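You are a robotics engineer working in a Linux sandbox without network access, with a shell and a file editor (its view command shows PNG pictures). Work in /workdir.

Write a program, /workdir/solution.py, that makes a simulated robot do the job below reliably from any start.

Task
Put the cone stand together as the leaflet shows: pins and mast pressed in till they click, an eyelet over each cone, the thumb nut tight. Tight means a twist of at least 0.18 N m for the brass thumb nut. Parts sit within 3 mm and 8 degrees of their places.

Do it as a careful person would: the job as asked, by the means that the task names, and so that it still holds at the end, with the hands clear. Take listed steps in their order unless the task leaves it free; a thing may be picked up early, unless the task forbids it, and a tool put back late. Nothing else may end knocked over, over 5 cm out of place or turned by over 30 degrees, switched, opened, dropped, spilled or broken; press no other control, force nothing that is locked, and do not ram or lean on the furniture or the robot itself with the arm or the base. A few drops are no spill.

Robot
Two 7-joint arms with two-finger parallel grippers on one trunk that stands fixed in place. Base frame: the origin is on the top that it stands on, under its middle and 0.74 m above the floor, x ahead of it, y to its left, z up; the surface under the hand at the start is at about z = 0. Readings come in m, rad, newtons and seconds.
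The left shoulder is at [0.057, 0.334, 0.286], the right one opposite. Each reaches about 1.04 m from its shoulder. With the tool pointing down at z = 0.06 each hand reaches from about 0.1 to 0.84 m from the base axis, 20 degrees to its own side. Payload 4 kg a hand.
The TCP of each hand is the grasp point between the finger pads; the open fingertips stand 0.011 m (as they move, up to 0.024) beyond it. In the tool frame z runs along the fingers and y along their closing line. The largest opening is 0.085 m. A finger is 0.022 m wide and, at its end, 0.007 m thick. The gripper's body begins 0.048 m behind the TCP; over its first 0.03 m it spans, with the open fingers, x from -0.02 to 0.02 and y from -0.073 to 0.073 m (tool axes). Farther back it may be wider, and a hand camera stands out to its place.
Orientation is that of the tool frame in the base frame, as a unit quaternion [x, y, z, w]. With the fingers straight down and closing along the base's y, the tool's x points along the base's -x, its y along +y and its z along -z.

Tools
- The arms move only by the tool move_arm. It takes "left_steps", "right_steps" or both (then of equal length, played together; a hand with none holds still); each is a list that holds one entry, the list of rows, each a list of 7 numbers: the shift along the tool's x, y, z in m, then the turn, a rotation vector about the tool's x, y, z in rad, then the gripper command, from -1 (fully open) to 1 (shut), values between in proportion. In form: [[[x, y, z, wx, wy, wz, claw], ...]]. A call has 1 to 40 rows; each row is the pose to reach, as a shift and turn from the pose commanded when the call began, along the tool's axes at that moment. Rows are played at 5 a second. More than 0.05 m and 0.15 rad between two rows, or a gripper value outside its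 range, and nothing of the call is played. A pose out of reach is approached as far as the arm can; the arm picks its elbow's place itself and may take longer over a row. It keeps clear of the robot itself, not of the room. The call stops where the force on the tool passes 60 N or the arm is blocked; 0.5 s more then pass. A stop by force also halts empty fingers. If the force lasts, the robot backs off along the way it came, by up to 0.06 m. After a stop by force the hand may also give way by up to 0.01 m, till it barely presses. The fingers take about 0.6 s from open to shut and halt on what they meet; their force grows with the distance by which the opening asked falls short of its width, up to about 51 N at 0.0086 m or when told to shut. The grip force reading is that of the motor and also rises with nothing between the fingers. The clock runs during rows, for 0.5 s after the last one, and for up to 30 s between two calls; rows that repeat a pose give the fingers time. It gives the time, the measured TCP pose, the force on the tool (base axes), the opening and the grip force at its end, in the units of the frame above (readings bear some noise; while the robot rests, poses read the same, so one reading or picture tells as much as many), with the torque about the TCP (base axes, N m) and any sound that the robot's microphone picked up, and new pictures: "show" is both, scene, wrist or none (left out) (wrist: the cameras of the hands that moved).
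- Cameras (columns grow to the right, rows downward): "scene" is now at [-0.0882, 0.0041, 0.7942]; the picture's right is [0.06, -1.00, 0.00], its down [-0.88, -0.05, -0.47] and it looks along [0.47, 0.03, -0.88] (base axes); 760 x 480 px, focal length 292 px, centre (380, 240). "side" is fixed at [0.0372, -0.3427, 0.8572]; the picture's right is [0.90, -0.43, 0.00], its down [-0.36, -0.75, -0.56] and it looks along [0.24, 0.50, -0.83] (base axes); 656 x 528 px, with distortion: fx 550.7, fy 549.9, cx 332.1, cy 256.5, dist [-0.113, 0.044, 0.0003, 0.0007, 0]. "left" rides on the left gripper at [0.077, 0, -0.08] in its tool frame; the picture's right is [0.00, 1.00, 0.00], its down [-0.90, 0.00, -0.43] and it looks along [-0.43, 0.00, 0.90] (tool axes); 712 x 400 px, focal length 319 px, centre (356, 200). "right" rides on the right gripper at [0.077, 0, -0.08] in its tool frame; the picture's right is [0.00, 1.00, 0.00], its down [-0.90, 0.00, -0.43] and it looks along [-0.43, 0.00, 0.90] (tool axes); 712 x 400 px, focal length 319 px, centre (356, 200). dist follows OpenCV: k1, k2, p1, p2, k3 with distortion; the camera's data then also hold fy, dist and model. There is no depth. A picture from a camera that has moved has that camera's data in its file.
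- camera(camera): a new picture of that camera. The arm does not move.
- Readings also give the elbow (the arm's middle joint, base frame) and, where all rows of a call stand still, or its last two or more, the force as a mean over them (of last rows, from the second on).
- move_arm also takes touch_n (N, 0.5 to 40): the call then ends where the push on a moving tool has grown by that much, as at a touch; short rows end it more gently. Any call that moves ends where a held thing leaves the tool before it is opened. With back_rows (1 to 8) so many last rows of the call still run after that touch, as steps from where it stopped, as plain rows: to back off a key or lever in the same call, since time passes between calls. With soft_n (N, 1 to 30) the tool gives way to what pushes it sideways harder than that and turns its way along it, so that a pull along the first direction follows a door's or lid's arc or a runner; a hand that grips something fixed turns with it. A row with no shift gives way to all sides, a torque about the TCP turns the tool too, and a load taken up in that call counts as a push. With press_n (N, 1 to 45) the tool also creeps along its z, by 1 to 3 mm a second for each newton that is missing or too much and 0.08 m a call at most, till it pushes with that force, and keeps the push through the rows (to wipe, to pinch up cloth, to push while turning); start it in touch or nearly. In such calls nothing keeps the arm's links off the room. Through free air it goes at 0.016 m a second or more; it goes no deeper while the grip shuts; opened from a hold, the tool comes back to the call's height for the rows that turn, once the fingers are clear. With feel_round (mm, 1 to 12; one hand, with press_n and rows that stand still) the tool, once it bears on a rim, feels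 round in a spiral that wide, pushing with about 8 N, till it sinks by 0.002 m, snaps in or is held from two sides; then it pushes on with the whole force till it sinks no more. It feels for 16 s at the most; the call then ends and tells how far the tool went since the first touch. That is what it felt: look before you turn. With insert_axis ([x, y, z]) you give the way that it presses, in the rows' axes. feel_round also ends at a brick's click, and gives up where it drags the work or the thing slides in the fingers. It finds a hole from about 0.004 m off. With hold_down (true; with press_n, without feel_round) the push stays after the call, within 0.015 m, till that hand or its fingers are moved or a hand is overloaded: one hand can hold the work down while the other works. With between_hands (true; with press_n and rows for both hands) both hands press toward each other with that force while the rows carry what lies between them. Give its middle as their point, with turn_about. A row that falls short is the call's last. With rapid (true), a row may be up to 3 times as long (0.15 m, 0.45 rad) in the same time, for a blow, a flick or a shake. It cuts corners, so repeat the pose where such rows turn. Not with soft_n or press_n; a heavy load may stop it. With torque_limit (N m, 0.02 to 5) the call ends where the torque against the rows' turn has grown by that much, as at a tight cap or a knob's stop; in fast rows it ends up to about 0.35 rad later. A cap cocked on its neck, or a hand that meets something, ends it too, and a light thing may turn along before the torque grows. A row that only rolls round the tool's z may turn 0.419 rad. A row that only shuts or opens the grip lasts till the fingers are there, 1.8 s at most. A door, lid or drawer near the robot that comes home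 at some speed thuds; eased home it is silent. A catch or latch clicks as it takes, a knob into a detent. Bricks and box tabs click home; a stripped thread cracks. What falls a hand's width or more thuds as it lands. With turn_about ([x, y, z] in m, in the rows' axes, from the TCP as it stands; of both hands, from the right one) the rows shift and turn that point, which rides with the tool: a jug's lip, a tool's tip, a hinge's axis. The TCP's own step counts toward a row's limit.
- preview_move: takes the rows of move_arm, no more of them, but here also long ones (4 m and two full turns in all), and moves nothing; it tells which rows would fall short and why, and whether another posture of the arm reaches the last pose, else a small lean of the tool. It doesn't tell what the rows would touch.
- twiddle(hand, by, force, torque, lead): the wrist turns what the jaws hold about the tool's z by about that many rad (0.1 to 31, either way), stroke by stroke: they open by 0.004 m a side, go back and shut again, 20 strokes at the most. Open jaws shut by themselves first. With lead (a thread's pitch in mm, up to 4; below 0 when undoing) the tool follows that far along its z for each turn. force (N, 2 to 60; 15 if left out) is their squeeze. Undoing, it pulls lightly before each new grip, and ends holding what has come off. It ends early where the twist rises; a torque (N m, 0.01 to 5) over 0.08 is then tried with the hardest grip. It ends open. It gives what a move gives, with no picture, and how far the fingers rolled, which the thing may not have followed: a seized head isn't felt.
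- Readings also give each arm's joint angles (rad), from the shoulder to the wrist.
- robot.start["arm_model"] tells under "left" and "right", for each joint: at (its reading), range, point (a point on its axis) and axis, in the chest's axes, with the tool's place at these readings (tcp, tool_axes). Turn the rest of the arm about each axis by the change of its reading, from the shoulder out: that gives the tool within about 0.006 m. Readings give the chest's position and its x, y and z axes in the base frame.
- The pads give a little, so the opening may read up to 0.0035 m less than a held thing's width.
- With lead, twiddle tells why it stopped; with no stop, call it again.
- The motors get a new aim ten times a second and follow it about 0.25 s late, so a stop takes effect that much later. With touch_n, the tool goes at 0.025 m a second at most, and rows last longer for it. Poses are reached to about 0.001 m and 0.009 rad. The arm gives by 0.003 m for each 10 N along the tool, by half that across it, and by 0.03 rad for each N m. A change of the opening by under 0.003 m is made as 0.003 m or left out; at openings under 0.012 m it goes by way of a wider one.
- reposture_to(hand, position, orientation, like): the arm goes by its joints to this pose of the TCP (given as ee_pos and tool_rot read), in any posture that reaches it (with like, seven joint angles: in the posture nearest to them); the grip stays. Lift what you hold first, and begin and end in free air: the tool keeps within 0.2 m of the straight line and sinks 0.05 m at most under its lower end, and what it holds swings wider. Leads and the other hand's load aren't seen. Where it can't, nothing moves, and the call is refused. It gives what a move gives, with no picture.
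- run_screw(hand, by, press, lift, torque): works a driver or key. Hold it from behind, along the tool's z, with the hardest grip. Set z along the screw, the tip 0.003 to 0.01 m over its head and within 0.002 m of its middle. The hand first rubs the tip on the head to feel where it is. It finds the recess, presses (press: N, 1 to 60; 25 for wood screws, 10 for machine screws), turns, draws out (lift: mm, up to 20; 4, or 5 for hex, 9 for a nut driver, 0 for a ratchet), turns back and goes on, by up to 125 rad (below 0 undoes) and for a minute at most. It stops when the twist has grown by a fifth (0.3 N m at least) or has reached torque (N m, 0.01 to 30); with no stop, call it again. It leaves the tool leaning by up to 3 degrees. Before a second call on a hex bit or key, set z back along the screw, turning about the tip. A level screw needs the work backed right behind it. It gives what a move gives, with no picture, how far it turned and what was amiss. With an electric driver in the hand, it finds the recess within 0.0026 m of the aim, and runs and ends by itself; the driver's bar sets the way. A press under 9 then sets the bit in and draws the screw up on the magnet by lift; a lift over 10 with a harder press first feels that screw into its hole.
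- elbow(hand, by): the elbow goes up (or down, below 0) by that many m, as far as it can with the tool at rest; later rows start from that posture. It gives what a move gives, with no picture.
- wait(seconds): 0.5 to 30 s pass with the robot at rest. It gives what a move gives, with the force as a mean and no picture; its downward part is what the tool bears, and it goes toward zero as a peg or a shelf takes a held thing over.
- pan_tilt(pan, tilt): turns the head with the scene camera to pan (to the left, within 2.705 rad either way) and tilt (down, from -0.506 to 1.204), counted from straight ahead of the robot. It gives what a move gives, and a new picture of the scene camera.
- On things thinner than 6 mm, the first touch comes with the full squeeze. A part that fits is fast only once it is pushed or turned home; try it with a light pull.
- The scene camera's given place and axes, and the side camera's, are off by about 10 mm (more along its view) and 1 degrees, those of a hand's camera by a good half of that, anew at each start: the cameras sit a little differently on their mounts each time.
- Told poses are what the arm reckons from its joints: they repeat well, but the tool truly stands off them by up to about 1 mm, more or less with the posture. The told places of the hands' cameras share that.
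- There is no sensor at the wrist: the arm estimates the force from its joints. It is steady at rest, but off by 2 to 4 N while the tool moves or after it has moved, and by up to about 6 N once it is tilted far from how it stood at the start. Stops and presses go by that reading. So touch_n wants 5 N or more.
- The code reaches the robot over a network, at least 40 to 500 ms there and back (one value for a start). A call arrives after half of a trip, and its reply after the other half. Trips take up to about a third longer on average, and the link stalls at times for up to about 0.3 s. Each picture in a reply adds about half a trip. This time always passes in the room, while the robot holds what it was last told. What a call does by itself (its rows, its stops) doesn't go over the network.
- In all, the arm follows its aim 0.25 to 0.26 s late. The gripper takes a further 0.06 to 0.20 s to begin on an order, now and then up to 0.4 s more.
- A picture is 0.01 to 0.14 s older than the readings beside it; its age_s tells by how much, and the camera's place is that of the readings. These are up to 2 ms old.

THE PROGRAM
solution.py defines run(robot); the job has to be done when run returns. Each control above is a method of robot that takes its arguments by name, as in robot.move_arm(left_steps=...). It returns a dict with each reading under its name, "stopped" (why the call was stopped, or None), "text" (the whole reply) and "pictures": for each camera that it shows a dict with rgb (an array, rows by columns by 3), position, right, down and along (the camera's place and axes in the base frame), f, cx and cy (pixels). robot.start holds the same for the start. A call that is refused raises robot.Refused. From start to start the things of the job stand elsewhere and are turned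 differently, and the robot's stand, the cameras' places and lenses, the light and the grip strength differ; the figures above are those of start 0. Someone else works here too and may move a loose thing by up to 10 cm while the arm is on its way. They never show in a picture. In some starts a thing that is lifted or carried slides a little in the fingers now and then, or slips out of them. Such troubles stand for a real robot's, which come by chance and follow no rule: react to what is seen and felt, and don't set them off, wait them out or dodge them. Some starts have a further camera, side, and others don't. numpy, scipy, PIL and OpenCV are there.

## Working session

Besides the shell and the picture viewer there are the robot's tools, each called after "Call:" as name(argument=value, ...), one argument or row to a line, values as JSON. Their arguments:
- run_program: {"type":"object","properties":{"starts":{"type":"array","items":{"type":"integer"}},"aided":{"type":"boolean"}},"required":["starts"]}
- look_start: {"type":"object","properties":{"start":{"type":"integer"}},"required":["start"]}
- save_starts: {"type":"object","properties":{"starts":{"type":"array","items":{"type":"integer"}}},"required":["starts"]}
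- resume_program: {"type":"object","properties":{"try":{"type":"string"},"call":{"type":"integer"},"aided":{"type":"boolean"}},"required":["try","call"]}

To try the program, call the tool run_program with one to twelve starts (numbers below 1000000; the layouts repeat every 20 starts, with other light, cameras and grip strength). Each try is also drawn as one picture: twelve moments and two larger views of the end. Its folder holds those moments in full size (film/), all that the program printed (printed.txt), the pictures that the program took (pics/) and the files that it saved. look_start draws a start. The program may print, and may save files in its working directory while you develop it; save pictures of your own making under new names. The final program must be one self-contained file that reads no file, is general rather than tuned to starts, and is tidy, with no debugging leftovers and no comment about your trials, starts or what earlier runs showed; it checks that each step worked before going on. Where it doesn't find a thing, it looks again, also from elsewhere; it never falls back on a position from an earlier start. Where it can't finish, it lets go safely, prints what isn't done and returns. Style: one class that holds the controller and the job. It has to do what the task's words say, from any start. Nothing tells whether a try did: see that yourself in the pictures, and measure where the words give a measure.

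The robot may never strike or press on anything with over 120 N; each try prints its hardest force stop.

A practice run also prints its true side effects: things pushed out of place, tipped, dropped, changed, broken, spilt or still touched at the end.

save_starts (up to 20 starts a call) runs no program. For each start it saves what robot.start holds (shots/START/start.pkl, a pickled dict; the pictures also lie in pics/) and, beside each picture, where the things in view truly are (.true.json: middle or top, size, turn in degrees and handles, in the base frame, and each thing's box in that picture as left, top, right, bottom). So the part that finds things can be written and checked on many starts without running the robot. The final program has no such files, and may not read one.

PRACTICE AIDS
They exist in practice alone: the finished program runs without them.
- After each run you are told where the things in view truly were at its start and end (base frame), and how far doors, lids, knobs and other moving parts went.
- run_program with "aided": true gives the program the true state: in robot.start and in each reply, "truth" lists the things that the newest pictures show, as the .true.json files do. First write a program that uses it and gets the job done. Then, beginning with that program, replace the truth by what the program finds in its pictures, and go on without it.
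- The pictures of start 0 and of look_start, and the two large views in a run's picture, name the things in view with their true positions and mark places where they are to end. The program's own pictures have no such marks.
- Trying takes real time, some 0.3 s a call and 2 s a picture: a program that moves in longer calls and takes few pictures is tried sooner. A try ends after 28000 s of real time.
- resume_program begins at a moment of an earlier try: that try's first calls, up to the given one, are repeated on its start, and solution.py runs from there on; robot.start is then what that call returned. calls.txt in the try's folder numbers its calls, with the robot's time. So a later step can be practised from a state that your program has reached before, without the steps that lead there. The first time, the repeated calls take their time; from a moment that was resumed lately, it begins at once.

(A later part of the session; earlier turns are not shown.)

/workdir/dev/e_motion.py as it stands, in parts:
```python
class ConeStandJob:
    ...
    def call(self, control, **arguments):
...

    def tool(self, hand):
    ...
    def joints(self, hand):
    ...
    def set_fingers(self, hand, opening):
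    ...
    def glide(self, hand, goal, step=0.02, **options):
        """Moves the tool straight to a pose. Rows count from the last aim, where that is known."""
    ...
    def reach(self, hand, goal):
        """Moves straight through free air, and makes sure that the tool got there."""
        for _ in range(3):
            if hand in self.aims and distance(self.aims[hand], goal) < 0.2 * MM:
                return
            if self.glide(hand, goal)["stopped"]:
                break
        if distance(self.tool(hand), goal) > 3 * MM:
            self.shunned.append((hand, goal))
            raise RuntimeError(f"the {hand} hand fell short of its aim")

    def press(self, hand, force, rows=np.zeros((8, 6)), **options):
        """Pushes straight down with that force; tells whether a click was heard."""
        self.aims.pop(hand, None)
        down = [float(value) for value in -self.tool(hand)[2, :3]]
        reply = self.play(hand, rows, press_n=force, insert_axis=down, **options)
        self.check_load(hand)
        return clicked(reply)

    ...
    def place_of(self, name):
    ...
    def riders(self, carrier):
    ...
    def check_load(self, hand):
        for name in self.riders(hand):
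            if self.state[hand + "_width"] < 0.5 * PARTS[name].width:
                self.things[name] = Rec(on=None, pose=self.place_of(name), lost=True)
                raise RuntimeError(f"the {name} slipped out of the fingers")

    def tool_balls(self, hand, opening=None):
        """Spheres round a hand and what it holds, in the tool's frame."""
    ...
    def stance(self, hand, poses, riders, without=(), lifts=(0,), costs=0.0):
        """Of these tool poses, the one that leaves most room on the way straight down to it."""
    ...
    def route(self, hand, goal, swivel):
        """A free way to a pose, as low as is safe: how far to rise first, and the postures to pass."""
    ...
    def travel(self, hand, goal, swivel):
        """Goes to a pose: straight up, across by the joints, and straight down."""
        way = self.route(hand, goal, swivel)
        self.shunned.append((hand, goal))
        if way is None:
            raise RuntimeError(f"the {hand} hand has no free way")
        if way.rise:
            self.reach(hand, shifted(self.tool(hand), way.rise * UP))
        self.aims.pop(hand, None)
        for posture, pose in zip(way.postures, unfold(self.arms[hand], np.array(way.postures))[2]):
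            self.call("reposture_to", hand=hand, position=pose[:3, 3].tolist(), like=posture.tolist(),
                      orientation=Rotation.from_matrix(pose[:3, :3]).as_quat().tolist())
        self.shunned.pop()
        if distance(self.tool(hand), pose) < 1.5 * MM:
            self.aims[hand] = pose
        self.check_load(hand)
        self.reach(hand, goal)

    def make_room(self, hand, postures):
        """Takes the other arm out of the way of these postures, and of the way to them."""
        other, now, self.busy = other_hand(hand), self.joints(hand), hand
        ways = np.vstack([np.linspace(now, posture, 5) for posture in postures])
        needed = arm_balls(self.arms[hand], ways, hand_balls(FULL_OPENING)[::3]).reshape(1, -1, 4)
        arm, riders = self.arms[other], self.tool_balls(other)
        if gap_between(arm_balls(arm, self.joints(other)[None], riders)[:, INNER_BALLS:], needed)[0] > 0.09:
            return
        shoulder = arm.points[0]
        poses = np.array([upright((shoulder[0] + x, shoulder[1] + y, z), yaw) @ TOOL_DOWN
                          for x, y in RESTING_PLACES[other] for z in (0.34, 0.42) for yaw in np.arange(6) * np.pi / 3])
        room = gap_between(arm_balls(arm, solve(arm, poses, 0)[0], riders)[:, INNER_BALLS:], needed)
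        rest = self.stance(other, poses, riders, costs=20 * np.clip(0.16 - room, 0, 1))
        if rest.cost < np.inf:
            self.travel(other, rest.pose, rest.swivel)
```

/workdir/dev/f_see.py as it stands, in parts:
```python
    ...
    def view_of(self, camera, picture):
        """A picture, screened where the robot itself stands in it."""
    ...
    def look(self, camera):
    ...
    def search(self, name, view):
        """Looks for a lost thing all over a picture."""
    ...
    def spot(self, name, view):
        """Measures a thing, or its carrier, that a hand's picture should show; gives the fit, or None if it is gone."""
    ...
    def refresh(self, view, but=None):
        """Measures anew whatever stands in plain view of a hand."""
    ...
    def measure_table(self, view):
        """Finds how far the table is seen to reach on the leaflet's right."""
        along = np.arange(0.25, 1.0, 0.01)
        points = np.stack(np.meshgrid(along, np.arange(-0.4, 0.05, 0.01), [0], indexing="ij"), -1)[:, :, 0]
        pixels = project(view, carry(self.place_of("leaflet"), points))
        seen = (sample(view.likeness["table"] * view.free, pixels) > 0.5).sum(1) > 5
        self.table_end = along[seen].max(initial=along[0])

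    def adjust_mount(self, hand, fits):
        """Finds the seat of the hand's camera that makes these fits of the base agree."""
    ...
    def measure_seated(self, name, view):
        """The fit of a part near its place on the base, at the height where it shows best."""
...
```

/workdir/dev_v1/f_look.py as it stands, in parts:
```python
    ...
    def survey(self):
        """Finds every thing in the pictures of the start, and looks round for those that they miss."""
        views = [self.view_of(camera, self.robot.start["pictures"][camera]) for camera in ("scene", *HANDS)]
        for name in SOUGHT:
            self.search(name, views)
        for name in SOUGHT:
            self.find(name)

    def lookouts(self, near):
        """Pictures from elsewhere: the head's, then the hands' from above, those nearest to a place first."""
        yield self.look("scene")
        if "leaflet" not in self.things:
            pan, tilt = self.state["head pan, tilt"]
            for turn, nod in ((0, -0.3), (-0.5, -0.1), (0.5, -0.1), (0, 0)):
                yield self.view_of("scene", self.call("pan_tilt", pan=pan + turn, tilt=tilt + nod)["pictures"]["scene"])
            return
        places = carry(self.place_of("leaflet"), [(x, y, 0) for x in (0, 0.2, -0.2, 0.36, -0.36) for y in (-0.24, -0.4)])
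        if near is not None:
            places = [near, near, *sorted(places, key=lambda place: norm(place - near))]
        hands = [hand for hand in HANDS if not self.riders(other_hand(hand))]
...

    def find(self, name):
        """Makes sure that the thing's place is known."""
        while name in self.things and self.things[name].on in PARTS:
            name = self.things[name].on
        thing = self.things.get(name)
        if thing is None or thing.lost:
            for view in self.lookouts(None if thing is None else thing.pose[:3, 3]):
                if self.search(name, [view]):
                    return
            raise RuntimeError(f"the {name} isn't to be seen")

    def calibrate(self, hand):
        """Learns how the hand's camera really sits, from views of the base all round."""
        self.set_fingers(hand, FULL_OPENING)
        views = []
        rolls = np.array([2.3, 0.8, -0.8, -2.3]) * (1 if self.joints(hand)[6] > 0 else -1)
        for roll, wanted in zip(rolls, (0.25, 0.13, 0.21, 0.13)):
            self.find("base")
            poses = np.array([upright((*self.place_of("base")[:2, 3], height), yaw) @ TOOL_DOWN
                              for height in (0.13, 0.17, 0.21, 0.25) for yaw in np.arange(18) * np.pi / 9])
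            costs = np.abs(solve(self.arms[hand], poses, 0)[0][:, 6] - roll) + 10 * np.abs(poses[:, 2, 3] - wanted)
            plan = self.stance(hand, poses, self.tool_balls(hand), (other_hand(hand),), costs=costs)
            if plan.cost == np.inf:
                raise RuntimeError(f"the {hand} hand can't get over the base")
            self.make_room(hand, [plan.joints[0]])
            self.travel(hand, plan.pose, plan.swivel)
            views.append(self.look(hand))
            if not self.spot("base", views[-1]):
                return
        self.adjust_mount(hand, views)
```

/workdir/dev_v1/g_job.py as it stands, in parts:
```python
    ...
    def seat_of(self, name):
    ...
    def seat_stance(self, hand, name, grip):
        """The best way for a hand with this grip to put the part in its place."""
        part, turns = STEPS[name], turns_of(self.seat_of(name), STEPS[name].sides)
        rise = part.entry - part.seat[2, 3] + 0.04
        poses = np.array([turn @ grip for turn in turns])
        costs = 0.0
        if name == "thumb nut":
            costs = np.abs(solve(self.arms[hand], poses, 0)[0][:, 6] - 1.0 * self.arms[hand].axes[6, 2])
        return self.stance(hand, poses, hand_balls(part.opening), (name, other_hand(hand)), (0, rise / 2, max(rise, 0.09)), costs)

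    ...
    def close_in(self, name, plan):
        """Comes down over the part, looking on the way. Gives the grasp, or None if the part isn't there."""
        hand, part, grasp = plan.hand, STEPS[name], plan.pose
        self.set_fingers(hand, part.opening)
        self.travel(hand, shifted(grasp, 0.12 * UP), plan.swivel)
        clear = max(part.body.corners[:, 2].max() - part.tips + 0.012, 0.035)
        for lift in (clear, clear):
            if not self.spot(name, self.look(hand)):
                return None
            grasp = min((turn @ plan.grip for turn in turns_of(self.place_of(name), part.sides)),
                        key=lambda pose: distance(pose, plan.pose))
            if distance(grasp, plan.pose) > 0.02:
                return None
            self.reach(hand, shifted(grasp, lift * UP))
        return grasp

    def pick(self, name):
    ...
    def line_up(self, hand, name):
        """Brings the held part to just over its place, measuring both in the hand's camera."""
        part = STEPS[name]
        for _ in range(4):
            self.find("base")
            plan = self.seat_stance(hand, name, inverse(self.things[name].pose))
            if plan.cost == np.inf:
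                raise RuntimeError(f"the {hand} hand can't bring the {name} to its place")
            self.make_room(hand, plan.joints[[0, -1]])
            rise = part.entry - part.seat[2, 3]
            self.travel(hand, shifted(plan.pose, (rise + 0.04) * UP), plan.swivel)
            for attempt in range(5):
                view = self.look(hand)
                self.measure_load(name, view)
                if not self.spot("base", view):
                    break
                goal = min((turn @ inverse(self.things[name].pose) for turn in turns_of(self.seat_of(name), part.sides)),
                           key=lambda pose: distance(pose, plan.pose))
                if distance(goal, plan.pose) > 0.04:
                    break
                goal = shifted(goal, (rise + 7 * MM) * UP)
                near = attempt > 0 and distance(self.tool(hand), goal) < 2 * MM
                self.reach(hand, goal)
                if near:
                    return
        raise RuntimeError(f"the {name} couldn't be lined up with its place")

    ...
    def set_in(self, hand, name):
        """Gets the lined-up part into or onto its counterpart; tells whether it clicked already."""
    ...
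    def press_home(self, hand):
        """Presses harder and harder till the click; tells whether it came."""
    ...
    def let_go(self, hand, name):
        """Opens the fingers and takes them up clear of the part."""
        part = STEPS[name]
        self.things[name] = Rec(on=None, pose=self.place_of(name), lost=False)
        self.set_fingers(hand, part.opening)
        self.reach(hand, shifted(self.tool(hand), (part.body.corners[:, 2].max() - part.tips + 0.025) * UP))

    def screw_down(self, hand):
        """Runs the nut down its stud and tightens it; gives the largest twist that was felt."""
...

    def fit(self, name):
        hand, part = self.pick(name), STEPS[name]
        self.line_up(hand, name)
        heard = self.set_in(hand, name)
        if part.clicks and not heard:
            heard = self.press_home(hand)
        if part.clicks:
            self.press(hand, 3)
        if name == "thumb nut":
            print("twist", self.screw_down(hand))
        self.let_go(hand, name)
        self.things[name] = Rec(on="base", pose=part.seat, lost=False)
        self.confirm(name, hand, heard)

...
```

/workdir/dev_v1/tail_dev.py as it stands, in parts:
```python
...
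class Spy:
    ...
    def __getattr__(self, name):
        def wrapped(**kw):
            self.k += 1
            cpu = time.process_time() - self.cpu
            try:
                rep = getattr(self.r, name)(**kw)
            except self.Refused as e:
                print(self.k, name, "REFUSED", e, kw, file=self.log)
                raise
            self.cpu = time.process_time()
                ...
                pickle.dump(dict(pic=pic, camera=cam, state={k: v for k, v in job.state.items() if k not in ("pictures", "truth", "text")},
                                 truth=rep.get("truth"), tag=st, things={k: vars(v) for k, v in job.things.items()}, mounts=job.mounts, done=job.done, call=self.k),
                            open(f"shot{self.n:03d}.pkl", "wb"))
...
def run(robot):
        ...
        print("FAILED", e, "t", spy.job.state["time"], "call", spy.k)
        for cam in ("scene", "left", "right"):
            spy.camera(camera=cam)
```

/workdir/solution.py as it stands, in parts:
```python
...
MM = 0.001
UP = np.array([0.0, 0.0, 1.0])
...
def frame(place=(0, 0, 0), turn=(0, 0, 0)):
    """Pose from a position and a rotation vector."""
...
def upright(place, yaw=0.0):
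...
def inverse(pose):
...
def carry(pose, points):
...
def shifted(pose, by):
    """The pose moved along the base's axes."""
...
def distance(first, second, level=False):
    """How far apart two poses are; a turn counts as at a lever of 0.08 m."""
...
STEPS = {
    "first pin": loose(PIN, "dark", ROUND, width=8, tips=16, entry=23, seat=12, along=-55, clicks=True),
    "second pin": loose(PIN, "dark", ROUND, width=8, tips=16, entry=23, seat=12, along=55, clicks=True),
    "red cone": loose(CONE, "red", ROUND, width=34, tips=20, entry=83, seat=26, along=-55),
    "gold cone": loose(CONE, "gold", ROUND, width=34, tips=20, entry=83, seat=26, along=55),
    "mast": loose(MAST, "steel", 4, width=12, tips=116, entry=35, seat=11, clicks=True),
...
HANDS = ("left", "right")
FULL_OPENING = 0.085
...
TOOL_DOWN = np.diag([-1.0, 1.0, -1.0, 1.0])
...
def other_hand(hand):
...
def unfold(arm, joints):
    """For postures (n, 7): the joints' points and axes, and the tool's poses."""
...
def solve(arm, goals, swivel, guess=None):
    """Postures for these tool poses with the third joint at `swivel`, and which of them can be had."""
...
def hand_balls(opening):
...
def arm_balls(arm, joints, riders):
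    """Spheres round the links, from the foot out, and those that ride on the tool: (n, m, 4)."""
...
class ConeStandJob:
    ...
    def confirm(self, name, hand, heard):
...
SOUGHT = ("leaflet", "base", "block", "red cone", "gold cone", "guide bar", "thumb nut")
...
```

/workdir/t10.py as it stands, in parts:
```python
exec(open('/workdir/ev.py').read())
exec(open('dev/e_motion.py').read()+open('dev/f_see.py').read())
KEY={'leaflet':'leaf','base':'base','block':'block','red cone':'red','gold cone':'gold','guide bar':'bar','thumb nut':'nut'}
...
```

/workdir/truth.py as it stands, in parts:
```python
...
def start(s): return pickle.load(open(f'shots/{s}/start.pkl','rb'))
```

```bash
cd /workdir && python3 - <<'E'
s=open('dev/f_see.py').read()
s=s.replace('''        self.table_end = along[seen].max(initial=along[0])
''','''        arm = arm_balls(self.arms["right"], self.joints("right")[None], hand_balls(0))[0]
        self.table_end = along[seen].max(initial=carry(inverse(self.place_of("leaflet")), arm[:, :3])[:, 0].max() + 0.12)
''').replace("Finds how far the table is seen to reach on the leaflet's right.","Finds how far the table is seen to reach on the leaflet's right; it reaches past the right arm.")
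open('dev/f_see.py','w').write(s)

s=open('dev/e_motion.py').read()
a=s.index('        self.aims.pop(hand, None)\n        for posture, pose in zip');b=s.index('    def make_room')
s=s[:a]+'''        for posture in way.postures:
            before = self.joints(hand)
            if not self.take_posture(hand, posture):
                self.take_posture(hand, before)
                raise RuntimeError(f"the {hand} arm met something on its way")
        self.shunned.pop()
        self.reach(hand, goal)

    def take_posture(self, hand, posture):
        pose = unfold(self.arms[hand], posture[None])[2][0]
        self.aims.pop(hand, None)
        reply = self.call("reposture_to", hand=hand, position=pose[:3, 3].tolist(), like=posture.tolist(),
                          orientation=Rotation.from_matrix(pose[:3, :3]).as_quat().tolist())
        if distance(self.tool(hand), pose) < 1.5 * MM:
            self.aims[hand] = pose
        self.check_load(hand)
        return not reply["stopped"]

'''+s[b:]
s=s.replace('''        way = self.route(hand, goal, swivel)
        self.shunned.append((hand, goal))
        if way is None:
            raise RuntimeError(f"the {hand} hand has no free way")
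''','''        way = self.route(hand, goal, swivel)
        if way is None:
            self.shunned.append((hand, goal))
            raise RuntimeError(f"the {hand} hand has no free way")
''').replace('''                self.take_posture(hand, before)
                raise''','''                self.shunned.append((hand, goal))
                self.take_posture(hand, before)
                raise''').replace("        self.shunned.pop()\n","")
s=s.replace("Rec(on=None, pose=self.place_of(name), lost=True)","Rec(on=None, pose=self.place_of(name), lost=True, seen_by=hand)")
open('dev/e_motion.py','w').write(s)

s=open('dev/f_look.py').read()
a=s.index('        views = [self.view_of(camera');b=s.index('    def lookouts')
s=s[:a]+'''        views = {camera: self.view_of(camera, self.robot.start["pictures"][camera]) for camera in ("scene", *HANDS)}
        for name in SOUGHT:
            self.search(name, views["scene"])
        self.find("leaflet")
        self.measure_table(views["scene"])
        for hand in HANDS:
            self.refresh(views[hand])
        for name in SOUGHT:
            self.find(name)

'''+s[b:]
s=s.replace('if "leaflet" not in self.things:','if self.things["leaflet"].lost:')
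a=s.index('    def find(self');b=s.index('    def calibrate')
s=s[:a]+'''    def find(self, name):
        """Makes sure that the place of the thing, or of its carrier, is known."""
        name = self.things[name].on or name
        thing = self.things[name]
        if thing.lost:
            for view in self.lookouts(None if thing.pose is None else thing.pose[:3, 3]):
                if self.search(name, view):
                    return
            raise RuntimeError(f"the {name} isn't to be seen")

'''+'''    def calibrate(self, hand):
        """Learns how the hand's camera really sits, from views of the base all round."""
        self.set_fingers(hand, FULL_OPENING)
        fits = []
        rolls = np.array([2.3, 0.8, -0.8, -2.3]) * (1 if self.joints(hand)[6] > 0 else -1)
        for roll, wanted, aside in zip(rolls, (0.25, 0.13, 0.21, 0.13), (0, 0.03, -0.04, -0.02)):
            self.find("base")
            poses = np.array([upright((*self.place_of("base")[:2, 3], height), yaw) @ TOOL_DOWN @ frame((0, aside, 0))
                              for height in (0.13, 0.17, 0.21, 0.25) for yaw in np.arange(18) * np.pi / 9])
            costs = np.abs(solve(self.arms[hand], poses, 0)[0][:, 6] - roll) + 10 * np.abs(poses[:, 2, 3] - wanted)
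            plan = self.stance(hand, poses, self.tool_balls(hand), (other_hand(hand),), costs=costs)
            if plan.cost == np.inf:
                raise RuntimeError(f"the {hand} hand can't get over the base")
            self.make_room(hand, [plan.joints[0]])
            self.travel(hand, plan.pose, plan.swivel)
            fits.append(self.spot("base", self.look(hand)))
            if fits[-1] is None or distance(fits[0].pose, fits[-1].pose) > 0.035:
                return
        self.adjust_mount(hand, fits)
'''
open('dev/f_look.py','w').write(s)

s=open('dev/g_job.py').read()
s=s.replace('''        costs = 0.0
        if name == "thumb nut":
            costs = np.abs''','''        costs = -0.6 * np.clip(((self.place_of("base")[:3, 3] - poses[:, :3, 3]) * poses[:, :3, 0]).sum(1) / 0.055, -1, 0)
        if name == "thumb nut":
            costs = np.abs''')
s=s.replace("if not self.spot(name, self.look(hand)):","if self.spot(name, self.look(hand)) is None:").replace('if not self.spot("base", view):','if self.spot("base", view) is None:')
s=s.replace("self.things[name] = Rec(on=None, pose=self.place_of(name), lost=False)","self.things[name] = Rec(on=None, pose=self.place_of(name), lost=False, seen_by=hand)")
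a=s.index('    def fit(self, name):')
s=s[:a]+'''    def confirm(self, name, hand):
        """Checks in a picture that the part sits in its place."""
        view = self.look(hand)
        self.things[name] = Rec(on="base", pose=STEPS[name].seat, lost=False)
        self.spot("base", view)
        fit = self.measure_seated(name, view)
        print(name, hand, f"sup {fit.support:.2f}", ((fit.pose[:3, 3] - self.seat_of(name)[:3, 3]) * 1e3).round(1), "t", self.state["time"], file=self.robot.log)

    def fit(self, name):
        part = STEPS[name]
        hand = self.things[name].on if self.things[name].on in HANDS else self.pick(name)
        self.line_up(hand, name)
        heard = self.set_in(hand, name)
        if part.clicks and not heard:
            heard = self.press_home(hand)
            if not heard:
                print(name, "NO CLICK")
        if part.clicks:
            self.press(hand, 3)
        if name == "thumb nut":
            print("twist", round(self.screw_down(hand), 2), "t", self.state["time"])
        self.let_go(hand, name)
        self.confirm(name, hand)

    def back_off(self):
        """After a step that went wrong: takes the hand that was at work up into free air."""
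        hand = self.busy
        if not self.riders(hand) and self.state[hand + "_width"] < 0.03:
            self.set_fingers(hand, 0.03)
        self.glide(hand, shifted(self.tool(hand), 0.05 * UP), 0.01)

    def run(self):
        self.survey()
        for name in STEPS:
            for attempt in range(4):
                try:
                    self.fit(name)
                    break
                except RuntimeError as trouble:
                    print(f"{name}: {trouble}.", "call", self.robot.k)
                    if attempt == 3:
                        raise
                    self.back_off()
            self.done.append(name)
'''
open('dev/g_job.py','w').write(s)
s=open('dev/tail_dev.py').read()
s=s.replace("mounts=job.mounts,","mounts=job.mounts, extra=dict(head_error=job.head_error, table_end=job.table_end),")
s=s.replace('''        for cam in ("scene", "left", "right"):''','''        for cam in ("scene", "left", "right"):''')
open('dev/tail_dev.py','w').write(s)
E
./mk.sh dev; python3 -m pyflakes solution.py 2>/dev/null | head
```

```text
1326 ../solution.py
```

Call:
run_program(
  starts=[3,12,13,14,15,16,17,18,19,7,6,5],
  aided=true,
)

```text
start 3: the program ran to its end; ended at 631 s after 216 calls; force stops 0; side effects: none; picture: runs/011_start3/film.png
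truly, at the start (base frame, m): cone stand base middle [0.296, 0.057, 0.018], turned 159.0 degrees; red thread cone middle [0.383, -0.228, 0.033], turned 2.0 degrees; gold thread cone middle [0.268, -0.126, 0.033], turned 73.0 degrees; thread guide bar middle [0.372, -0.062, 0.005], turned -168.0 degrees; spool pin middle [0.295, 0.246, 0.057], turned 97.0 degrees; spool pin middle [0.349, 0.253, 0.057], turned 97.0 degrees; square mast middle [0.404, 0.26, 0.101], turned -83.0 degrees; brass thumb nut middle [0.318, -0.341, 0.009], turned 83.0 degrees; blue large triangle patch middle [0.506, 0.54, 0.01], turned -88.0 degrees; blue large triangle patch middle [0.426, 0.52, 0.01], turned -88.0 degrees; cone stand leaflet middle [0.576, 0.017, 0.133], turned -86.0 degrees; yellow large triangle patch middle [0.341, 0.55, 0.01], turned -93.0 degrees; parts block middle [0.349, 0.253, 0.016], turned 7.0 degrees; yellow large triangle patch middle [0.426, 0.65, 0.01], turned -93.0 degrees; red small triangle patch middle [0.261, 0.496, 0.01], turned -90.0 degrees; red small triangle patch middle [0.261, 0.581, 0.01], turned -90.0 degrees
truly, at the end (base frame, m): cone stand base middle [0.295, 0.057, 0.018], turned 159.0 degrees; red thread cone middle [0.245, 0.077, 0.059], turned -95.0 degrees; gold thread cone middle [0.346, 0.037, 0.059], turned -129.0 degrees; thread guide bar middle [0.295, 0.057, 0.186], turned 159.0 degrees; spool pin middle [0.244, 0.077, 0.048], turned -21.0 degrees; spool pin middle [0.347, 0.037, 0.048], turned 84.0 degrees; square mast middle [0.295, 0.057, 0.104], turned -111.0 degrees; brass thumb nut middle [0.295, 0.057, 0.199], turned -152.0 degrees; parts block middle [0.349, 0.253, 0.016], turned 7.0 degrees; cone stand leaflet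 middle [0.576, 0.017, 0.133], turned -86.0 degrees; blue large triangle patch middle [0.426, 0.52, 0.01], turned -88.0 degrees; red small triangle patch middle [0.261, 0.496, 0.01], turned -90.0 degrees; yellow large triangle patch middle [0.341, 0.55, 0.01], turned -93.0 degrees; blue large triangle patch middle [0.506, 0.54, 0.01], turned -88.0 degrees; red small triangle patch middle [0.261, 0.581, 0.01], turned -90.0 degrees
twist 0.27 t 627.8

start 12: the program ran to its end; ended at 538 s after 193 calls; force stops 0; side effects: none; picture: runs/011_start12/film.png
truly, at the start (base frame, m): cone stand base middle [0.303, 0.014, 0.018], turned 33.0 degrees; red thread cone middle [0.129, -0.054, 0.033], turned 160.0 degrees; gold thread cone middle [0.235, -0.161, 0.033], turned 81.0 degrees; thread guide bar middle [0.353, -0.254, 0.005], turned -166.0 degrees; spool pin middle [0.197, 0.205, 0.057], turned 95.0 degrees; spool pin middle [0.252, 0.21, 0.057], turned 95.0 degrees; square mast middle [0.307, 0.215, 0.101], turned -85.0 degrees; brass thumb nut middle [0.352, -0.127, 0.009], turned 130.0 degrees; cone stand leaflet middle [0.591, 0.029, 0.133], turned -90.0 degrees; blue large triangle patch middle [0.506, 0.54, 0.01], turned -88.0 degrees; blue large triangle patch middle [0.426, 0.52, 0.01], turned -88.0 degrees; yellow large triangle patch middle [0.341, 0.55, 0.01], turned -93.0 degrees; red small triangle patch middle [0.26, 0.497, 0.01], turned -90.0 degrees; parts block middle [0.252, 0.21, 0.016], turned 5.0 degrees
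truly, at the end (base frame, m): cone stand base middle [0.303, 0.014, 0.018], turned 34.0 degrees; red thread cone middle [0.257, -0.015, 0.059], turned -2.0 degrees; gold thread cone middle [0.349, 0.045, 0.059], turned -120.0 degrees; thread guide bar middle [0.303, 0.014, 0.186], turned -147.0 degrees; spool pin middle [0.257, -0.016, 0.048], turned 33.0 degrees; spool pin middle [0.349, 0.045, 0.048], turned 78.0 degrees; square mast middle [0.303, 0.014, 0.104], turned -147.0 degrees; brass thumb nut middle [0.303, 0.014, 0.199], turned -109.0 degrees; parts block middle [0.252, 0.21, 0.016], turned 5.0 degrees; cone stand leaflet middle [0.591, 0.029, 0.133], turned -90.0 degrees; red small triangle patch middle [0.26, 0.497, 0.01], turned -90.0 degrees; yellow large triangle patch middle [0.341, 0.55, 0.01], turned -93.0 degrees; red small triangle patch middle [0.26, 0.582, 0.01], turned -90.0 degrees; blue large triangle patch middle [0.426, 0.52, 0.01], turned -88.0 degrees
twist 0.3 t 535.5

start 13: the program ran to its end; ended at 570 s after 203 calls; force stops 0; side effects: none; picture: runs/011_start13/film.png
truly, at the start (base frame, m): cone stand base middle [0.387, 0.039, 0.018], turned -26.0 degrees; red thread cone middle [0.45, -0.242, 0.033], turned -52.0 degrees; gold thread cone middle [0.443, -0.094, 0.033], turned 172.0 degrees; thread guide bar middle [0.225, 0.01, 0.005], turned 55.0 degrees; spool pin middle [0.27, 0.198, 0.057], turned 98.0 degrees; spool pin middle [0.325, 0.206, 0.057], turned 98.0 degrees; square mast middle [0.379, 0.214, 0.101], turned -82.0 degrees; brass thumb nut middle [0.264, -0.177, 0.009], turned 85.0 degrees; cone stand leaflet middle [0.631, -0.102, 0.133], turned -89.0 degrees; parts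 block middle [0.325, 0.206, 0.016], turned 8.0 degrees; blue large triangle patch middle [0.476, 0.47, 0.01], turned -88.0 degrees; yellow large triangle patch middle [0.391, 0.5, 0.01], turned -93.0 degrees; red small triangle patch middle [0.31, 0.447, 0.01], turned -90.0 degrees; blue large triangle patch middle [0.556, 0.49, 0.01], turned -88.0 degrees; red small triangle patch middle [0.31, 0.532, 0.01], turned -90.0 degrees; yellow large triangle patch middle [0.476, 0.6, 0.01], turned -93.0 degrees
truly, at the end (base frame, m): cone stand base middle [0.387, 0.039, 0.018], turned -26.0 degrees; red thread cone middle [0.338, 0.064, 0.059], turned 41.0 degrees; gold thread cone middle [0.436, 0.014, 0.059], turned 38.0 degrees; thread guide bar middle [0.387, 0.039, 0.186], turned 153.0 degrees; spool pin middle [0.337, 0.063, 0.048], turned 139.0 degrees; spool pin middle [0.436, 0.015, 0.048], turned 120.0 degrees; square mast middle [0.387, 0.039, 0.104], turned -117.0 degrees; brass thumb nut middle [0.387, 0.039, 0.199], turned 128.0 degrees; parts block middle [0.325, 0.206, 0.016], turned 8.0 degrees; cone stand leaflet middle [0.631, -0.102, 0.133], turned -89.0 degrees
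red cone: the red cone slipped out of the fingers. call 69
twist 0.41 t 567.0

start 14: the program ran to its end; ended at 623 s after 228 calls; force stops 0; side effects: none; picture: runs/011_start14/film.png
truly, at the start (base frame, m): cone stand base middle [0.218, -0.082, 0.018], turned -141.0 degrees; red thread cone middle [0.461, -0.055, 0.033], turned -7.0 degrees; gold thread cone middle [0.389, -0.131, 0.033], turned 99.0 degrees; thread guide bar middle [0.239, -0.371, 0.005], turned 81.0 degrees; spool pin middle [0.383, 0.043, 0.057], turned 103.0 degrees; spool pin middle [0.437, 0.056, 0.057], turned 103.0 degrees; square mast middle [0.49, 0.068, 0.101], turned -77.0 degrees; brass thumb nut middle [0.431, -0.254, 0.009], turned 60.0 degrees; cone stand leaflet middle [0.642, -0.165, 0.133], turned -92.0 degrees; parts block middle [0.437, 0.056, 0.016], turned 13.0 degrees; blue large triangle patch middle [0.476, 0.37, 0.01], turned -88.0 degrees; red small triangle patch middle [0.31, 0.347, 0.01], turned -90.0 degrees; yellow large triangle patch middle [0.391, 0.4, 0.01], turned -93.0 degrees; blue large triangle patch middle [0.556, 0.39, 0.01], turned -88.0 degrees; red small triangle patch middle [0.31, 0.432, 0.01], turned -90.0 degrees
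truly, at the end (base frame, m): cone stand base middle [0.218, -0.082, 0.018], turned -141.0 degrees; red thread cone middle [0.176, -0.116, 0.059], turned 7.0 degrees; gold thread cone middle [0.261, -0.048, 0.059], turned -83.0 degrees; thread guide bar middle [0.218, -0.082, 0.186], turned 38.0 degrees; spool pin middle [0.175, -0.116, 0.048], turned 53.0 degrees; spool pin middle [0.261, -0.048, 0.048], turned 68.0 degrees; square mast middle [0.218, -0.082, 0.104], turned -51.0 degrees; brass thumb nut middle [0.218, -0.082, 0.199], turned -133.0 degrees; red small triangle patch middle [0.31, 0.347, 0.01], turned -90.0 degrees; yellow large triangle patch middle [0.391, 0.4, 0.01], turned -93.0 degrees; red small triangle patch middle [0.31, 0.432, 0.01], turned -90.0 degrees; blue large triangle patch middle [0.476, 0.37, 0.01], turned -88.0 degrees; parts block middle [0.436, 0.055, 0.016], turned 13.0 degrees; red small triangle patch middle [0.395, 0.517, 0.01], turned -90.0 degrees; red small triangle patch middle [0.31, 0.517, 0.01], turned -90.0 degrees; yellow large triangle patch middle [0.476, 0.5, 0.01], turned -93.0 degrees
twist 0.31 t 620.2

start 15: the program ran to its end; ended at 630 s after 207 calls; force stops 0; side effects: none; picture: runs/011_start15/film.png
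truly, at the start (base frame, m): cone stand base middle [0.283, 0.187, 0.018], turned -63.0 degrees; red thread cone middle [0.258, -0.046, 0.033], turned -72.0 degrees; gold thread cone middle [0.104, 0.18, 0.033], turned -119.0 degrees; thread guide bar middle [0.074, -0.15, 0.005], turned 99.0 degrees; spool pin middle [0.383, 0.288, 0.057], turned 62.0 degrees; spool pin middle [0.431, 0.262, 0.057], turned 62.0 degrees; square mast middle [0.48, 0.236, 0.101], turned -118.0 degrees; brass thumb nut middle [0.184, -0.197, 0.009], turned -20.0 degrees; cone stand leaflet middle [0.512, -0.04, 0.133], turned -132.0 degrees; red small triangle patch middle [0.571, 0.485, 0.01], turned -135.0 degrees; red small triangle patch middle [0.631, 0.545, 0.01], turned -135.0 degrees; yellow large triangle patch middle [0.665, 0.466, 0.01], turned -138.0 degrees; red small triangle patch middle [0.691, 0.605, 0.01], turned -135.0 degrees; green square patch middle [0.662, 0.72, 0.01], turned -132.0 degrees; parts block middle [0.431, 0.262, 0.016], turned -28.0 degrees; red small triangle patch middle [0.751, 0.545, 0.01], turned -135.0 degrees
truly, at the end (base frame, m): cone stand base middle [0.283, 0.188, 0.018], turned -63.0 degrees; red thread cone middle [0.259, 0.236, 0.059], turned 139.0 degrees; gold thread cone middle [0.308, 0.139, 0.059], turned 47.0 degrees; thread guide bar middle [0.283, 0.188, 0.186], turned 117.0 degrees; spool pin middle [0.259, 0.237, 0.048], turned 116.0 degrees; spool pin middle [0.308, 0.139, 0.048], turned 72.0 degrees; square mast middle [0.283, 0.188, 0.104], turned -154.0 degrees; brass thumb nut middle [0.283, 0.188, 0.199], turned 78.0 degrees; parts block middle [0.431, 0.262, 0.016], turned -28.0 degrees; cone stand leaflet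 middle [0.512, -0.04, 0.133], turned -132.0 degrees
twist 0.32 t 626.1

start 16: the program ran to its end; ended at 583 s after 199 calls; force stops 0; side effects: none; picture: runs/011_start16/film.png
truly, at the start (base frame, m): cone stand base middle [0.317, 0.082, 0.018], turned -110.0 degrees; red thread cone middle [0.171, -0.088, 0.033], turned -102.0 degrees; gold thread cone middle [0.368, -0.151, 0.033], turned -82.0 degrees; thread guide bar middle [0.207, -0.219, 0.005], turned 30.0 degrees; spool pin middle [0.254, 0.273, 0.057], turned 110.0 degrees; spool pin middle [0.306, 0.291, 0.057], turned 110.0 degrees; square mast middle [0.358, 0.31, 0.101], turned -70.0 degrees; brass thumb nut middle [0.133, 0.084, 0.009], turned 167.0 degrees; cone stand leaflet middle [0.54, 0.11, 0.133], turned -92.0 degrees; blue large triangle patch middle [0.456, 0.59, 0.01], turned -88.0 degrees; blue large triangle patch middle [0.376, 0.57, 0.01], turned -88.0 degrees; parts block middle [0.306, 0.291, 0.016], turned 20.0 degrees
truly, at the end (base frame, m): cone stand base middle [0.316, 0.082, 0.018], turned -110.0 degrees; red thread cone middle [0.298, 0.029, 0.059], turned 150.0 degrees; gold thread cone middle [0.335, 0.133, 0.059], turned 136.0 degrees; thread guide bar middle [0.317, 0.081, 0.186], turned 70.0 degrees; spool pin middle [0.298, 0.03, 0.048], turned 56.0 degrees; spool pin middle [0.335, 0.134, 0.048], turned 70.0 degrees; square mast middle [0.316, 0.082, 0.104], turned -110.0 degrees; brass thumb nut middle [0.316, 0.082, 0.199], turned -170.0 degrees; cone stand leaflet middle [0.54, 0.11, 0.133], turned -92.0 degrees; parts block middle [0.306, 0.291, 0.016], turned 20.0 degrees
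twist 0.28 t 580.0

start 17: the program ran to its end; ended at 432 s after 227 calls; force stops 0; side effects: none; picture: runs/011_start17/film.png
truly, at the start (base frame, m): cone stand base middle [0.272, 0.035, 0.018], turned 39.0 degrees; red thread cone middle [0.076, -0.091, 0.033], turned -130.0 degrees; gold thread cone middle [0.41, -0.009, 0.033], turned 116.0 degrees; thread guide bar middle [0.111, -0.164, 0.005], turned 53.0 degrees; spool pin middle [0.391, 0.239, 0.057], turned 11.0 degrees; spool pin middle [0.401, 0.185, 0.057], turned 11.0 degrees; square mast middle [0.411, 0.131, 0.101], turned -169.0 degrees; brass thumb nut middle [0.114, 0.056, 0.009], turned 150.0 degrees; red small triangle patch middle [0.571, 0.414, 0.01], turned -135.0 degrees; cone stand leaflet middle [0.482, -0.148, 0.133], turned -134.0 degrees; red small triangle patch middle [0.631, 0.474, 0.01], turned -135.0 degrees; yellow large triangle patch middle [0.665, 0.395, 0.01], turned -138.0 degrees; red small triangle patch middle [0.691, 0.534, 0.01], turned -135.0 degrees; blue large triangle patch middle [0.704, 0.314, 0.01], turned -133.0 degrees; red small triangle patch middle [0.751, 0.474, 0.01], turned -135.0 degrees; green square patch middle [0.662, 0.649, 0.01], turned -132.0 degrees
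truly, at the end (base frame, m): cone stand base middle [0.272, 0.035, 0.018], turned 39.0 degrees; red thread cone middle [0.076, -0.091, 0.033], turned -130.0 degrees; gold thread cone middle [0.41, -0.009, 0.033], turned 116.0 degrees; thread guide bar middle [0.111, -0.164, 0.005], turned 53.0 degrees; spool pin middle [0.139, -0.058, 0.031], turned 117.0 degrees; spool pin middle [0.401, 0.185, 0.057], turned 10.0 degrees; square mast middle [0.411, 0.131, 0.101], turned -170.0 degrees; brass thumb nut middle [0.114, 0.056, 0.009], turned 150.0 degrees; red small triangle patch middle [0.571, 0.414, 0.01], turned -135.0 degrees; cone stand leaflet middle [0.482, -0.148, 0.133], turned -134.0 degrees; parts block middle [0.401, 0.185, 0.016], turned -80.0 degrees; red small triangle patch middle [0.631, 0.474, 0.01], turned -135.0 degrees; yellow large triangle patch middle [0.665, 0.395, 0.01], turned -138.0 degrees; blue large triangle patch middle [0.704, 0.314, 0.01], turned -133.0 degrees; red small triangle patch middle [0.691, 0.534, 0.01], turned -135.0 degrees; red small triangle patch middle [0.751, 0.474, 0.01], turned -135.0 degrees
first pin: the first pin slipped out of the fingers. call 22
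first pin: the first pin isn't to be seen. call 91
first pin: the first pin isn't to be seen. call 140
first pin: the first pin isn't to be seen. call 224
FAILED the first pin isn't to be seen t 430.2 call 224

start 18: the program ran to its end; ended at 581 s after 199 calls; force stops 0; side effects: none; picture: runs/011_start18/film.png
truly, at the start (base frame, m): cone stand base middle [0.264, 0.065, 0.018], turned -97.0 degrees; red thread cone middle [0.392, 0.063, 0.033], turned -63.0 degrees; gold thread cone middle [0.44, -0.25, 0.033], turned 135.0 degrees; thread guide bar middle [0.157, -0.149, 0.005], turned -120.0 degrees; spool pin middle [0.198, 0.308, 0.057], turned 65.0 degrees; spool pin middle [0.248, 0.286, 0.057], turned 65.0 degrees; square mast middle [0.298, 0.263, 0.101], turned -115.0 degrees; brass thumb nut middle [0.122, 0.09, 0.009], turned -20.0 degrees; cone stand leaflet middle [0.539, 0.054, 0.133], turned -91.0 degrees; blue large triangle patch middle [0.376, 0.57, 0.01], turned -88.0 degrees; blue large triangle patch middle [0.456, 0.59, 0.01], turned -88.0 degrees; parts block middle [0.248, 0.286, 0.016], turned -25.0 degrees; yellow large triangle patch middle [0.291, 0.6, 0.01], turned -93.0 degrees
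truly, at the end (base frame, m): cone stand base middle [0.264, 0.065, 0.018], turned -97.0 degrees; red thread cone middle [0.258, 0.011, 0.059], turned -147.0 degrees; gold thread cone middle [0.272, 0.119, 0.059], turned 44.0 degrees; thread guide bar middle [0.264, 0.065, 0.186], turned -98.0 degrees; spool pin middle [0.257, 0.01, 0.048], turned 113.0 degrees; spool pin middle [0.271, 0.12, 0.048], turned 38.0 degrees; square mast middle [0.264, 0.065, 0.104], turned -97.0 degrees; brass thumb nut middle [0.264, 0.065, 0.199], turned 178.0 degrees; cone stand leaflet middle [0.539, 0.054, 0.133], turned -91.0 degrees; parts block middle [0.248, 0.286, 0.016], turned -25.0 degrees
twist 0.3 t 578.3

start 19: the program ran to its end; ended at 561 s after 314 calls; force stops 0; side effects: none; picture: runs/011_start19/film.png
truly, at the start (base frame, m): cone stand base middle [0.231, 0.053, 0.018], turned -86.0 degrees; red thread cone middle [0.406, 0.131, 0.033], turned 5.0 degrees; gold thread cone middle [0.459, -0.221, 0.033], turned 92.0 degrees; thread guide bar middle [0.403, -0.121, 0.005], turned -57.0 degrees; spool pin middle [0.256, 0.237, 0.057], turned 88.0 degrees; spool pin middle [0.311, 0.235, 0.057], turned 88.0 degrees; square mast middle [0.366, 0.233, 0.101], turned -92.0 degrees; brass thumb nut middle [0.538, -0.252, 0.009], turned -169.0 degrees; cone stand leaflet middle [0.586, 0.031, 0.133], turned -92.0 degrees; parts block middle [0.311, 0.235, 0.016], turned -2.0 degrees; blue large triangle patch middle [0.426, 0.52, 0.01], turned -88.0 degrees; blue large triangle patch middle [0.506, 0.54, 0.01], turned -88.0 degrees; yellow large triangle patch middle [0.341, 0.55, 0.01], turned -93.0 degrees; red small triangle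 patch middle [0.26, 0.497, 0.01], turned -90.0 degrees
truly, at the end (base frame, m): cone stand base middle [0.231, 0.053, 0.018], turned -86.0 degrees; red thread cone middle [0.228, 0.108, 0.059], turned -143.0 degrees; gold thread cone middle [0.236, -0.001, 0.059], turned -72.0 degrees; thread guide bar middle [0.232, 0.053, 0.186], turned -86.0 degrees; spool pin middle [0.227, 0.108, 0.048], turned 94.0 degrees; spool pin middle [0.236, -0.002, 0.048], turned 19.0 degrees; square mast middle [0.231, 0.053, 0.104], turned -85.0 degrees; brass thumb nut middle [0.577, -0.233, 0.009], turned 49.0 degrees; cone stand leaflet middle [0.586, 0.031, 0.133], turned -92.0 degrees; red small triangle patch middle [0.26, 0.582, 0.01], turned -90.0 degrees; red small triangle patch middle [0.26, 0.497, 0.01], turned -90.0 degrees; red small triangle patch middle [0.26, 0.667, 0.01], turned -90.0 degrees; green square patch middle [0.159, 0.727, 0.01], turned -87.0 degrees; yellow large triangle patch middle [0.341, 0.55, 0.01], turned -93.0 degrees
thumb nut: the thumb nut slipped out of the fingers. call 178
thumb nut: the thumb nut is never where it was seen. call 221
thumb nut: the thumb nut is never where it was seen. call 268
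thumb nut: the thumb nut is never where it was seen. call 311
FAILED the thumb nut is never where it was seen t 560.4 call 311

start 7: the program ran to its end; ended at 686 s after 245 calls; force stops 1, the hardest at 61 N; side effects: none; picture: runs/011_start7/film.png
truly, at the start (base frame, m): cone stand base middle [0.286, 0.074, 0.018], turned -42.0 degrees; red thread cone middle [0.207, -0.072, 0.033], turned -103.0 degrees; gold thread cone middle [0.141, -0.164, 0.033], turned -56.0 degrees; thread guide bar middle [0.055, 0.107, 0.005], turned -41.0 degrees; spool pin middle [0.314, 0.322, 0.057], turned 78.0 degrees; spool pin middle [0.368, 0.31, 0.057], turned 78.0 degrees; square mast middle [0.421, 0.299, 0.101], turned -102.0 degrees; brass thumb nut middle [0.364, 0.159, 0.009], turned 125.0 degrees; cone stand leaflet middle [0.49, -0.058, 0.133], turned -136.0 degrees; red small triangle patch middle [0.571, 0.485, 0.01], turned -135.0 degrees; red small triangle patch middle [0.631, 0.545, 0.01], turned -135.0 degrees; yellow large triangle patch middle [0.665, 0.466, 0.01], turned -138.0 degrees; parts block middle [0.368, 0.31, 0.016], turned -12.0 degrees; red small triangle patch middle [0.691, 0.605, 0.01], turned -135.0 degrees; blue large triangle patch middle [0.704, 0.385, 0.01], turned -133.0 degrees; red small triangle patch middle [0.751, 0.545, 0.01], turned -135.0 degrees
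truly, at the end (base frame, m): cone stand base middle [0.286, 0.073, 0.018], turned -42.0 degrees; red thread cone middle [0.245, 0.11, 0.059], turned 179.0 degrees; gold thread cone middle [0.326, 0.037, 0.056], turned 177.0 degrees; thread guide bar middle [0.286, 0.073, 0.186], turned -42.0 degrees; spool pin middle [0.245, 0.11, 0.048], turned -27.0 degrees; spool pin middle [0.332, 0.105, 0.023], turned -112.0 degrees; square mast middle [0.286, 0.073, 0.104], turned -133.0 degrees; brass thumb nut middle [0.286, 0.073, 0.199], turned -147.0 degrees; cone stand leaflet middle [0.49, -0.058, 0.133], turned -136.0 degrees; parts block middle [0.368, 0.31, 0.016], turned -12.0 degrees; red small triangle patch middle [0.571, 0.485, 0.01], turned -135.0 degrees; red small triangle patch middle [0.631, 0.545, 0.01], turned -135.0 degrees
second pin NO CLICK
red cone: the right hand has no free way. call 71
gold cone: the gold cone slipped out of the fingers. call 110
twist 0.24 t 682.6

start 6: the program ran to its end; ended at 585 s after 202 calls; force stops 0; side effects: none; picture: runs/011_start6/film.png
truly, at the start (base frame, m): cone stand base middle [0.244, -0.137, 0.018], turned 105.0 degrees; red thread cone middle [0.473, -0.495, 0.033], turned 49.0 degrees; gold thread cone middle [0.374, -0.185, 0.033], turned -106.0 degrees; thread guide bar middle [0.258, -0.311, 0.005], turned 1.0 degrees; spool pin middle [0.296, 0.074, 0.057], turned 82.0 degrees; spool pin middle [0.35, 0.066, 0.057], turned 82.0 degrees; square mast middle [0.405, 0.059, 0.101], turned -98.0 degrees; brass thumb nut middle [0.418, -0.408, 0.009], turned 39.0 degrees; parts block middle [0.35, 0.066, 0.016], turned -8.0 degrees; cone stand leaflet middle [0.59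, -0.208, 0.133], turned -93.0 degrees; blue large triangle patch middle [0.506, 0.34, 0.01], turned -88.0 degrees; blue large triangle patch middle [0.426, 0.32, 0.01], turned -88.0 degrees; yellow large triangle patch middle [0.341, 0.35, 0.01], turned -93.0 degrees; red small triangle patch middle [0.261, 0.296, 0.01], turned -90.0 degrees
truly, at the end (base frame, m): cone stand base middle [0.244, -0.137, 0.018], turned 105.0 degrees; red thread cone middle [0.231, -0.084, 0.059], turned 133.0 degrees; gold thread cone middle [0.259, -0.19, 0.059], turned 39.0 degrees; thread guide bar middle [0.245, -0.137, 0.186], turned 105.0 degrees; spool pin middle [0.23, -0.084, 0.048], turned 90.0 degrees; spool pin middle [0.259, -0.19, 0.048], turned 31.0 degrees; square mast middle [0.244, -0.137, 0.104], turned -75.0 degrees; brass thumb nut middle [0.244, -0.137, 0.199], turned 123.0 degrees; parts block middle [0.35, 0.067, 0.016], turned -8.0 degrees; yellow large triangle patch middle [0.341, 0.35, 0.01], turned -93.0 degrees; blue large triangle patch middle [0.426, 0.32, 0.01], turned -88.0 degrees; red small triangle patch middle [0.261, 0.381, 0.01], turned -90.0 degrees; red small triangle patch middle [0.261, 0.296, 0.01], turned -90.0 degrees; yellow large triangle patch middle [0.426, 0.45, 0.01], turned -93.0 degrees; red small triangle patch middle [0.346, 0.466, 0.01], turned -90.0 degrees; blue large triangle patch middle [0.506, 0.34, 0.01], turned -88.0 degrees
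twist 0.3 t 582.9

start 5: the program ran to its end; ended at 584 s after 224 calls; force stops 0; side effects: none; picture: runs/011_start5/film.png
truly, at the start (base frame, m): cone stand base middle [0.313, -0.356, 0.018], turned -91.0 degrees; red thread cone middle [0.449, -0.401, 0.033], turned -151.0 degrees; gold thread cone middle [0.422, -0.514, 0.033], turned -4.0 degrees; thread guide bar middle [0.233, -0.638, 0.005], turned -134.0 degrees; spool pin middle [0.373, -0.184, 0.057], turned 99.0 degrees; spool pin middle [0.427, -0.175, 0.057], turned 99.0 degrees; square mast middle [0.481, -0.166, 0.101], turned -81.0 degrees; brass thumb nut middle [0.488, -0.55, 0.009], turned -137.0 degrees; cone stand leaflet middle [0.641, -0.33, 0.133], turned -90.0 degrees; parts block middle [0.427, -0.175, 0.016], turned 9.0 degrees; blue large triangle patch middle [0.476, 0.17, 0.01], turned -88.0 degrees; blue large triangle patch middle [0.556, 0.19, 0.01], turned -88.0 degrees; yellow large triangle patch middle [0.391, 0.2, 0.01], turned -93.0 degrees; red small triangle patch middle [0.311, 0.146, 0.01], turned -90.0 degrees
truly, at the end (base frame, m): cone stand base middle [0.313, -0.356, 0.018], turned -91.0 degrees; red thread cone middle [0.313, -0.301, 0.059], turned 66.0 degrees; gold thread cone middle [0.312, -0.41, 0.059], turned -122.0 degrees; thread guide bar middle [0.313, -0.355, 0.186], turned -91.0 degrees; spool pin middle [0.314, -0.301, 0.048], turned -79.0 degrees; spool pin middle [0.313, -0.411, 0.048], turned -15.0 degrees; square mast middle [0.313, -0.356, 0.104], turned -91.0 degrees; brass thumb nut middle [0.313, -0.356, 0.199], turned 7.0 degrees; parts block middle [0.427, -0.175, 0.016], turned 9.0 degrees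; cone stand leaflet middle [0.641, -0.33, 0.133], turned -90.0 degrees; red small triangle patch middle [0.396, 0.316, 0.01], turned -90.0 degrees; red small triangle patch middle [0.311, 0.316, 0.01], turned -90.0 degrees; yellow large triangle patch middle [0.476, 0.3, 0.01], turned -93.0 degrees; red small triangle patch middle [0.311, 0.231, 0.01], turned -90.0 degrees; yellow large triangle patch middle [0.391, 0.2, 0.01], turned -93.0 degrees; green square patch middle [0.209, 0.377, 0.01], turned -87.0 degrees
thumb nut: the thumb nut slipped out of the fingers. call 176
thumb nut: the thumb nut slipped out of the fingers. call 189
twist 0.33 t 580.8
```

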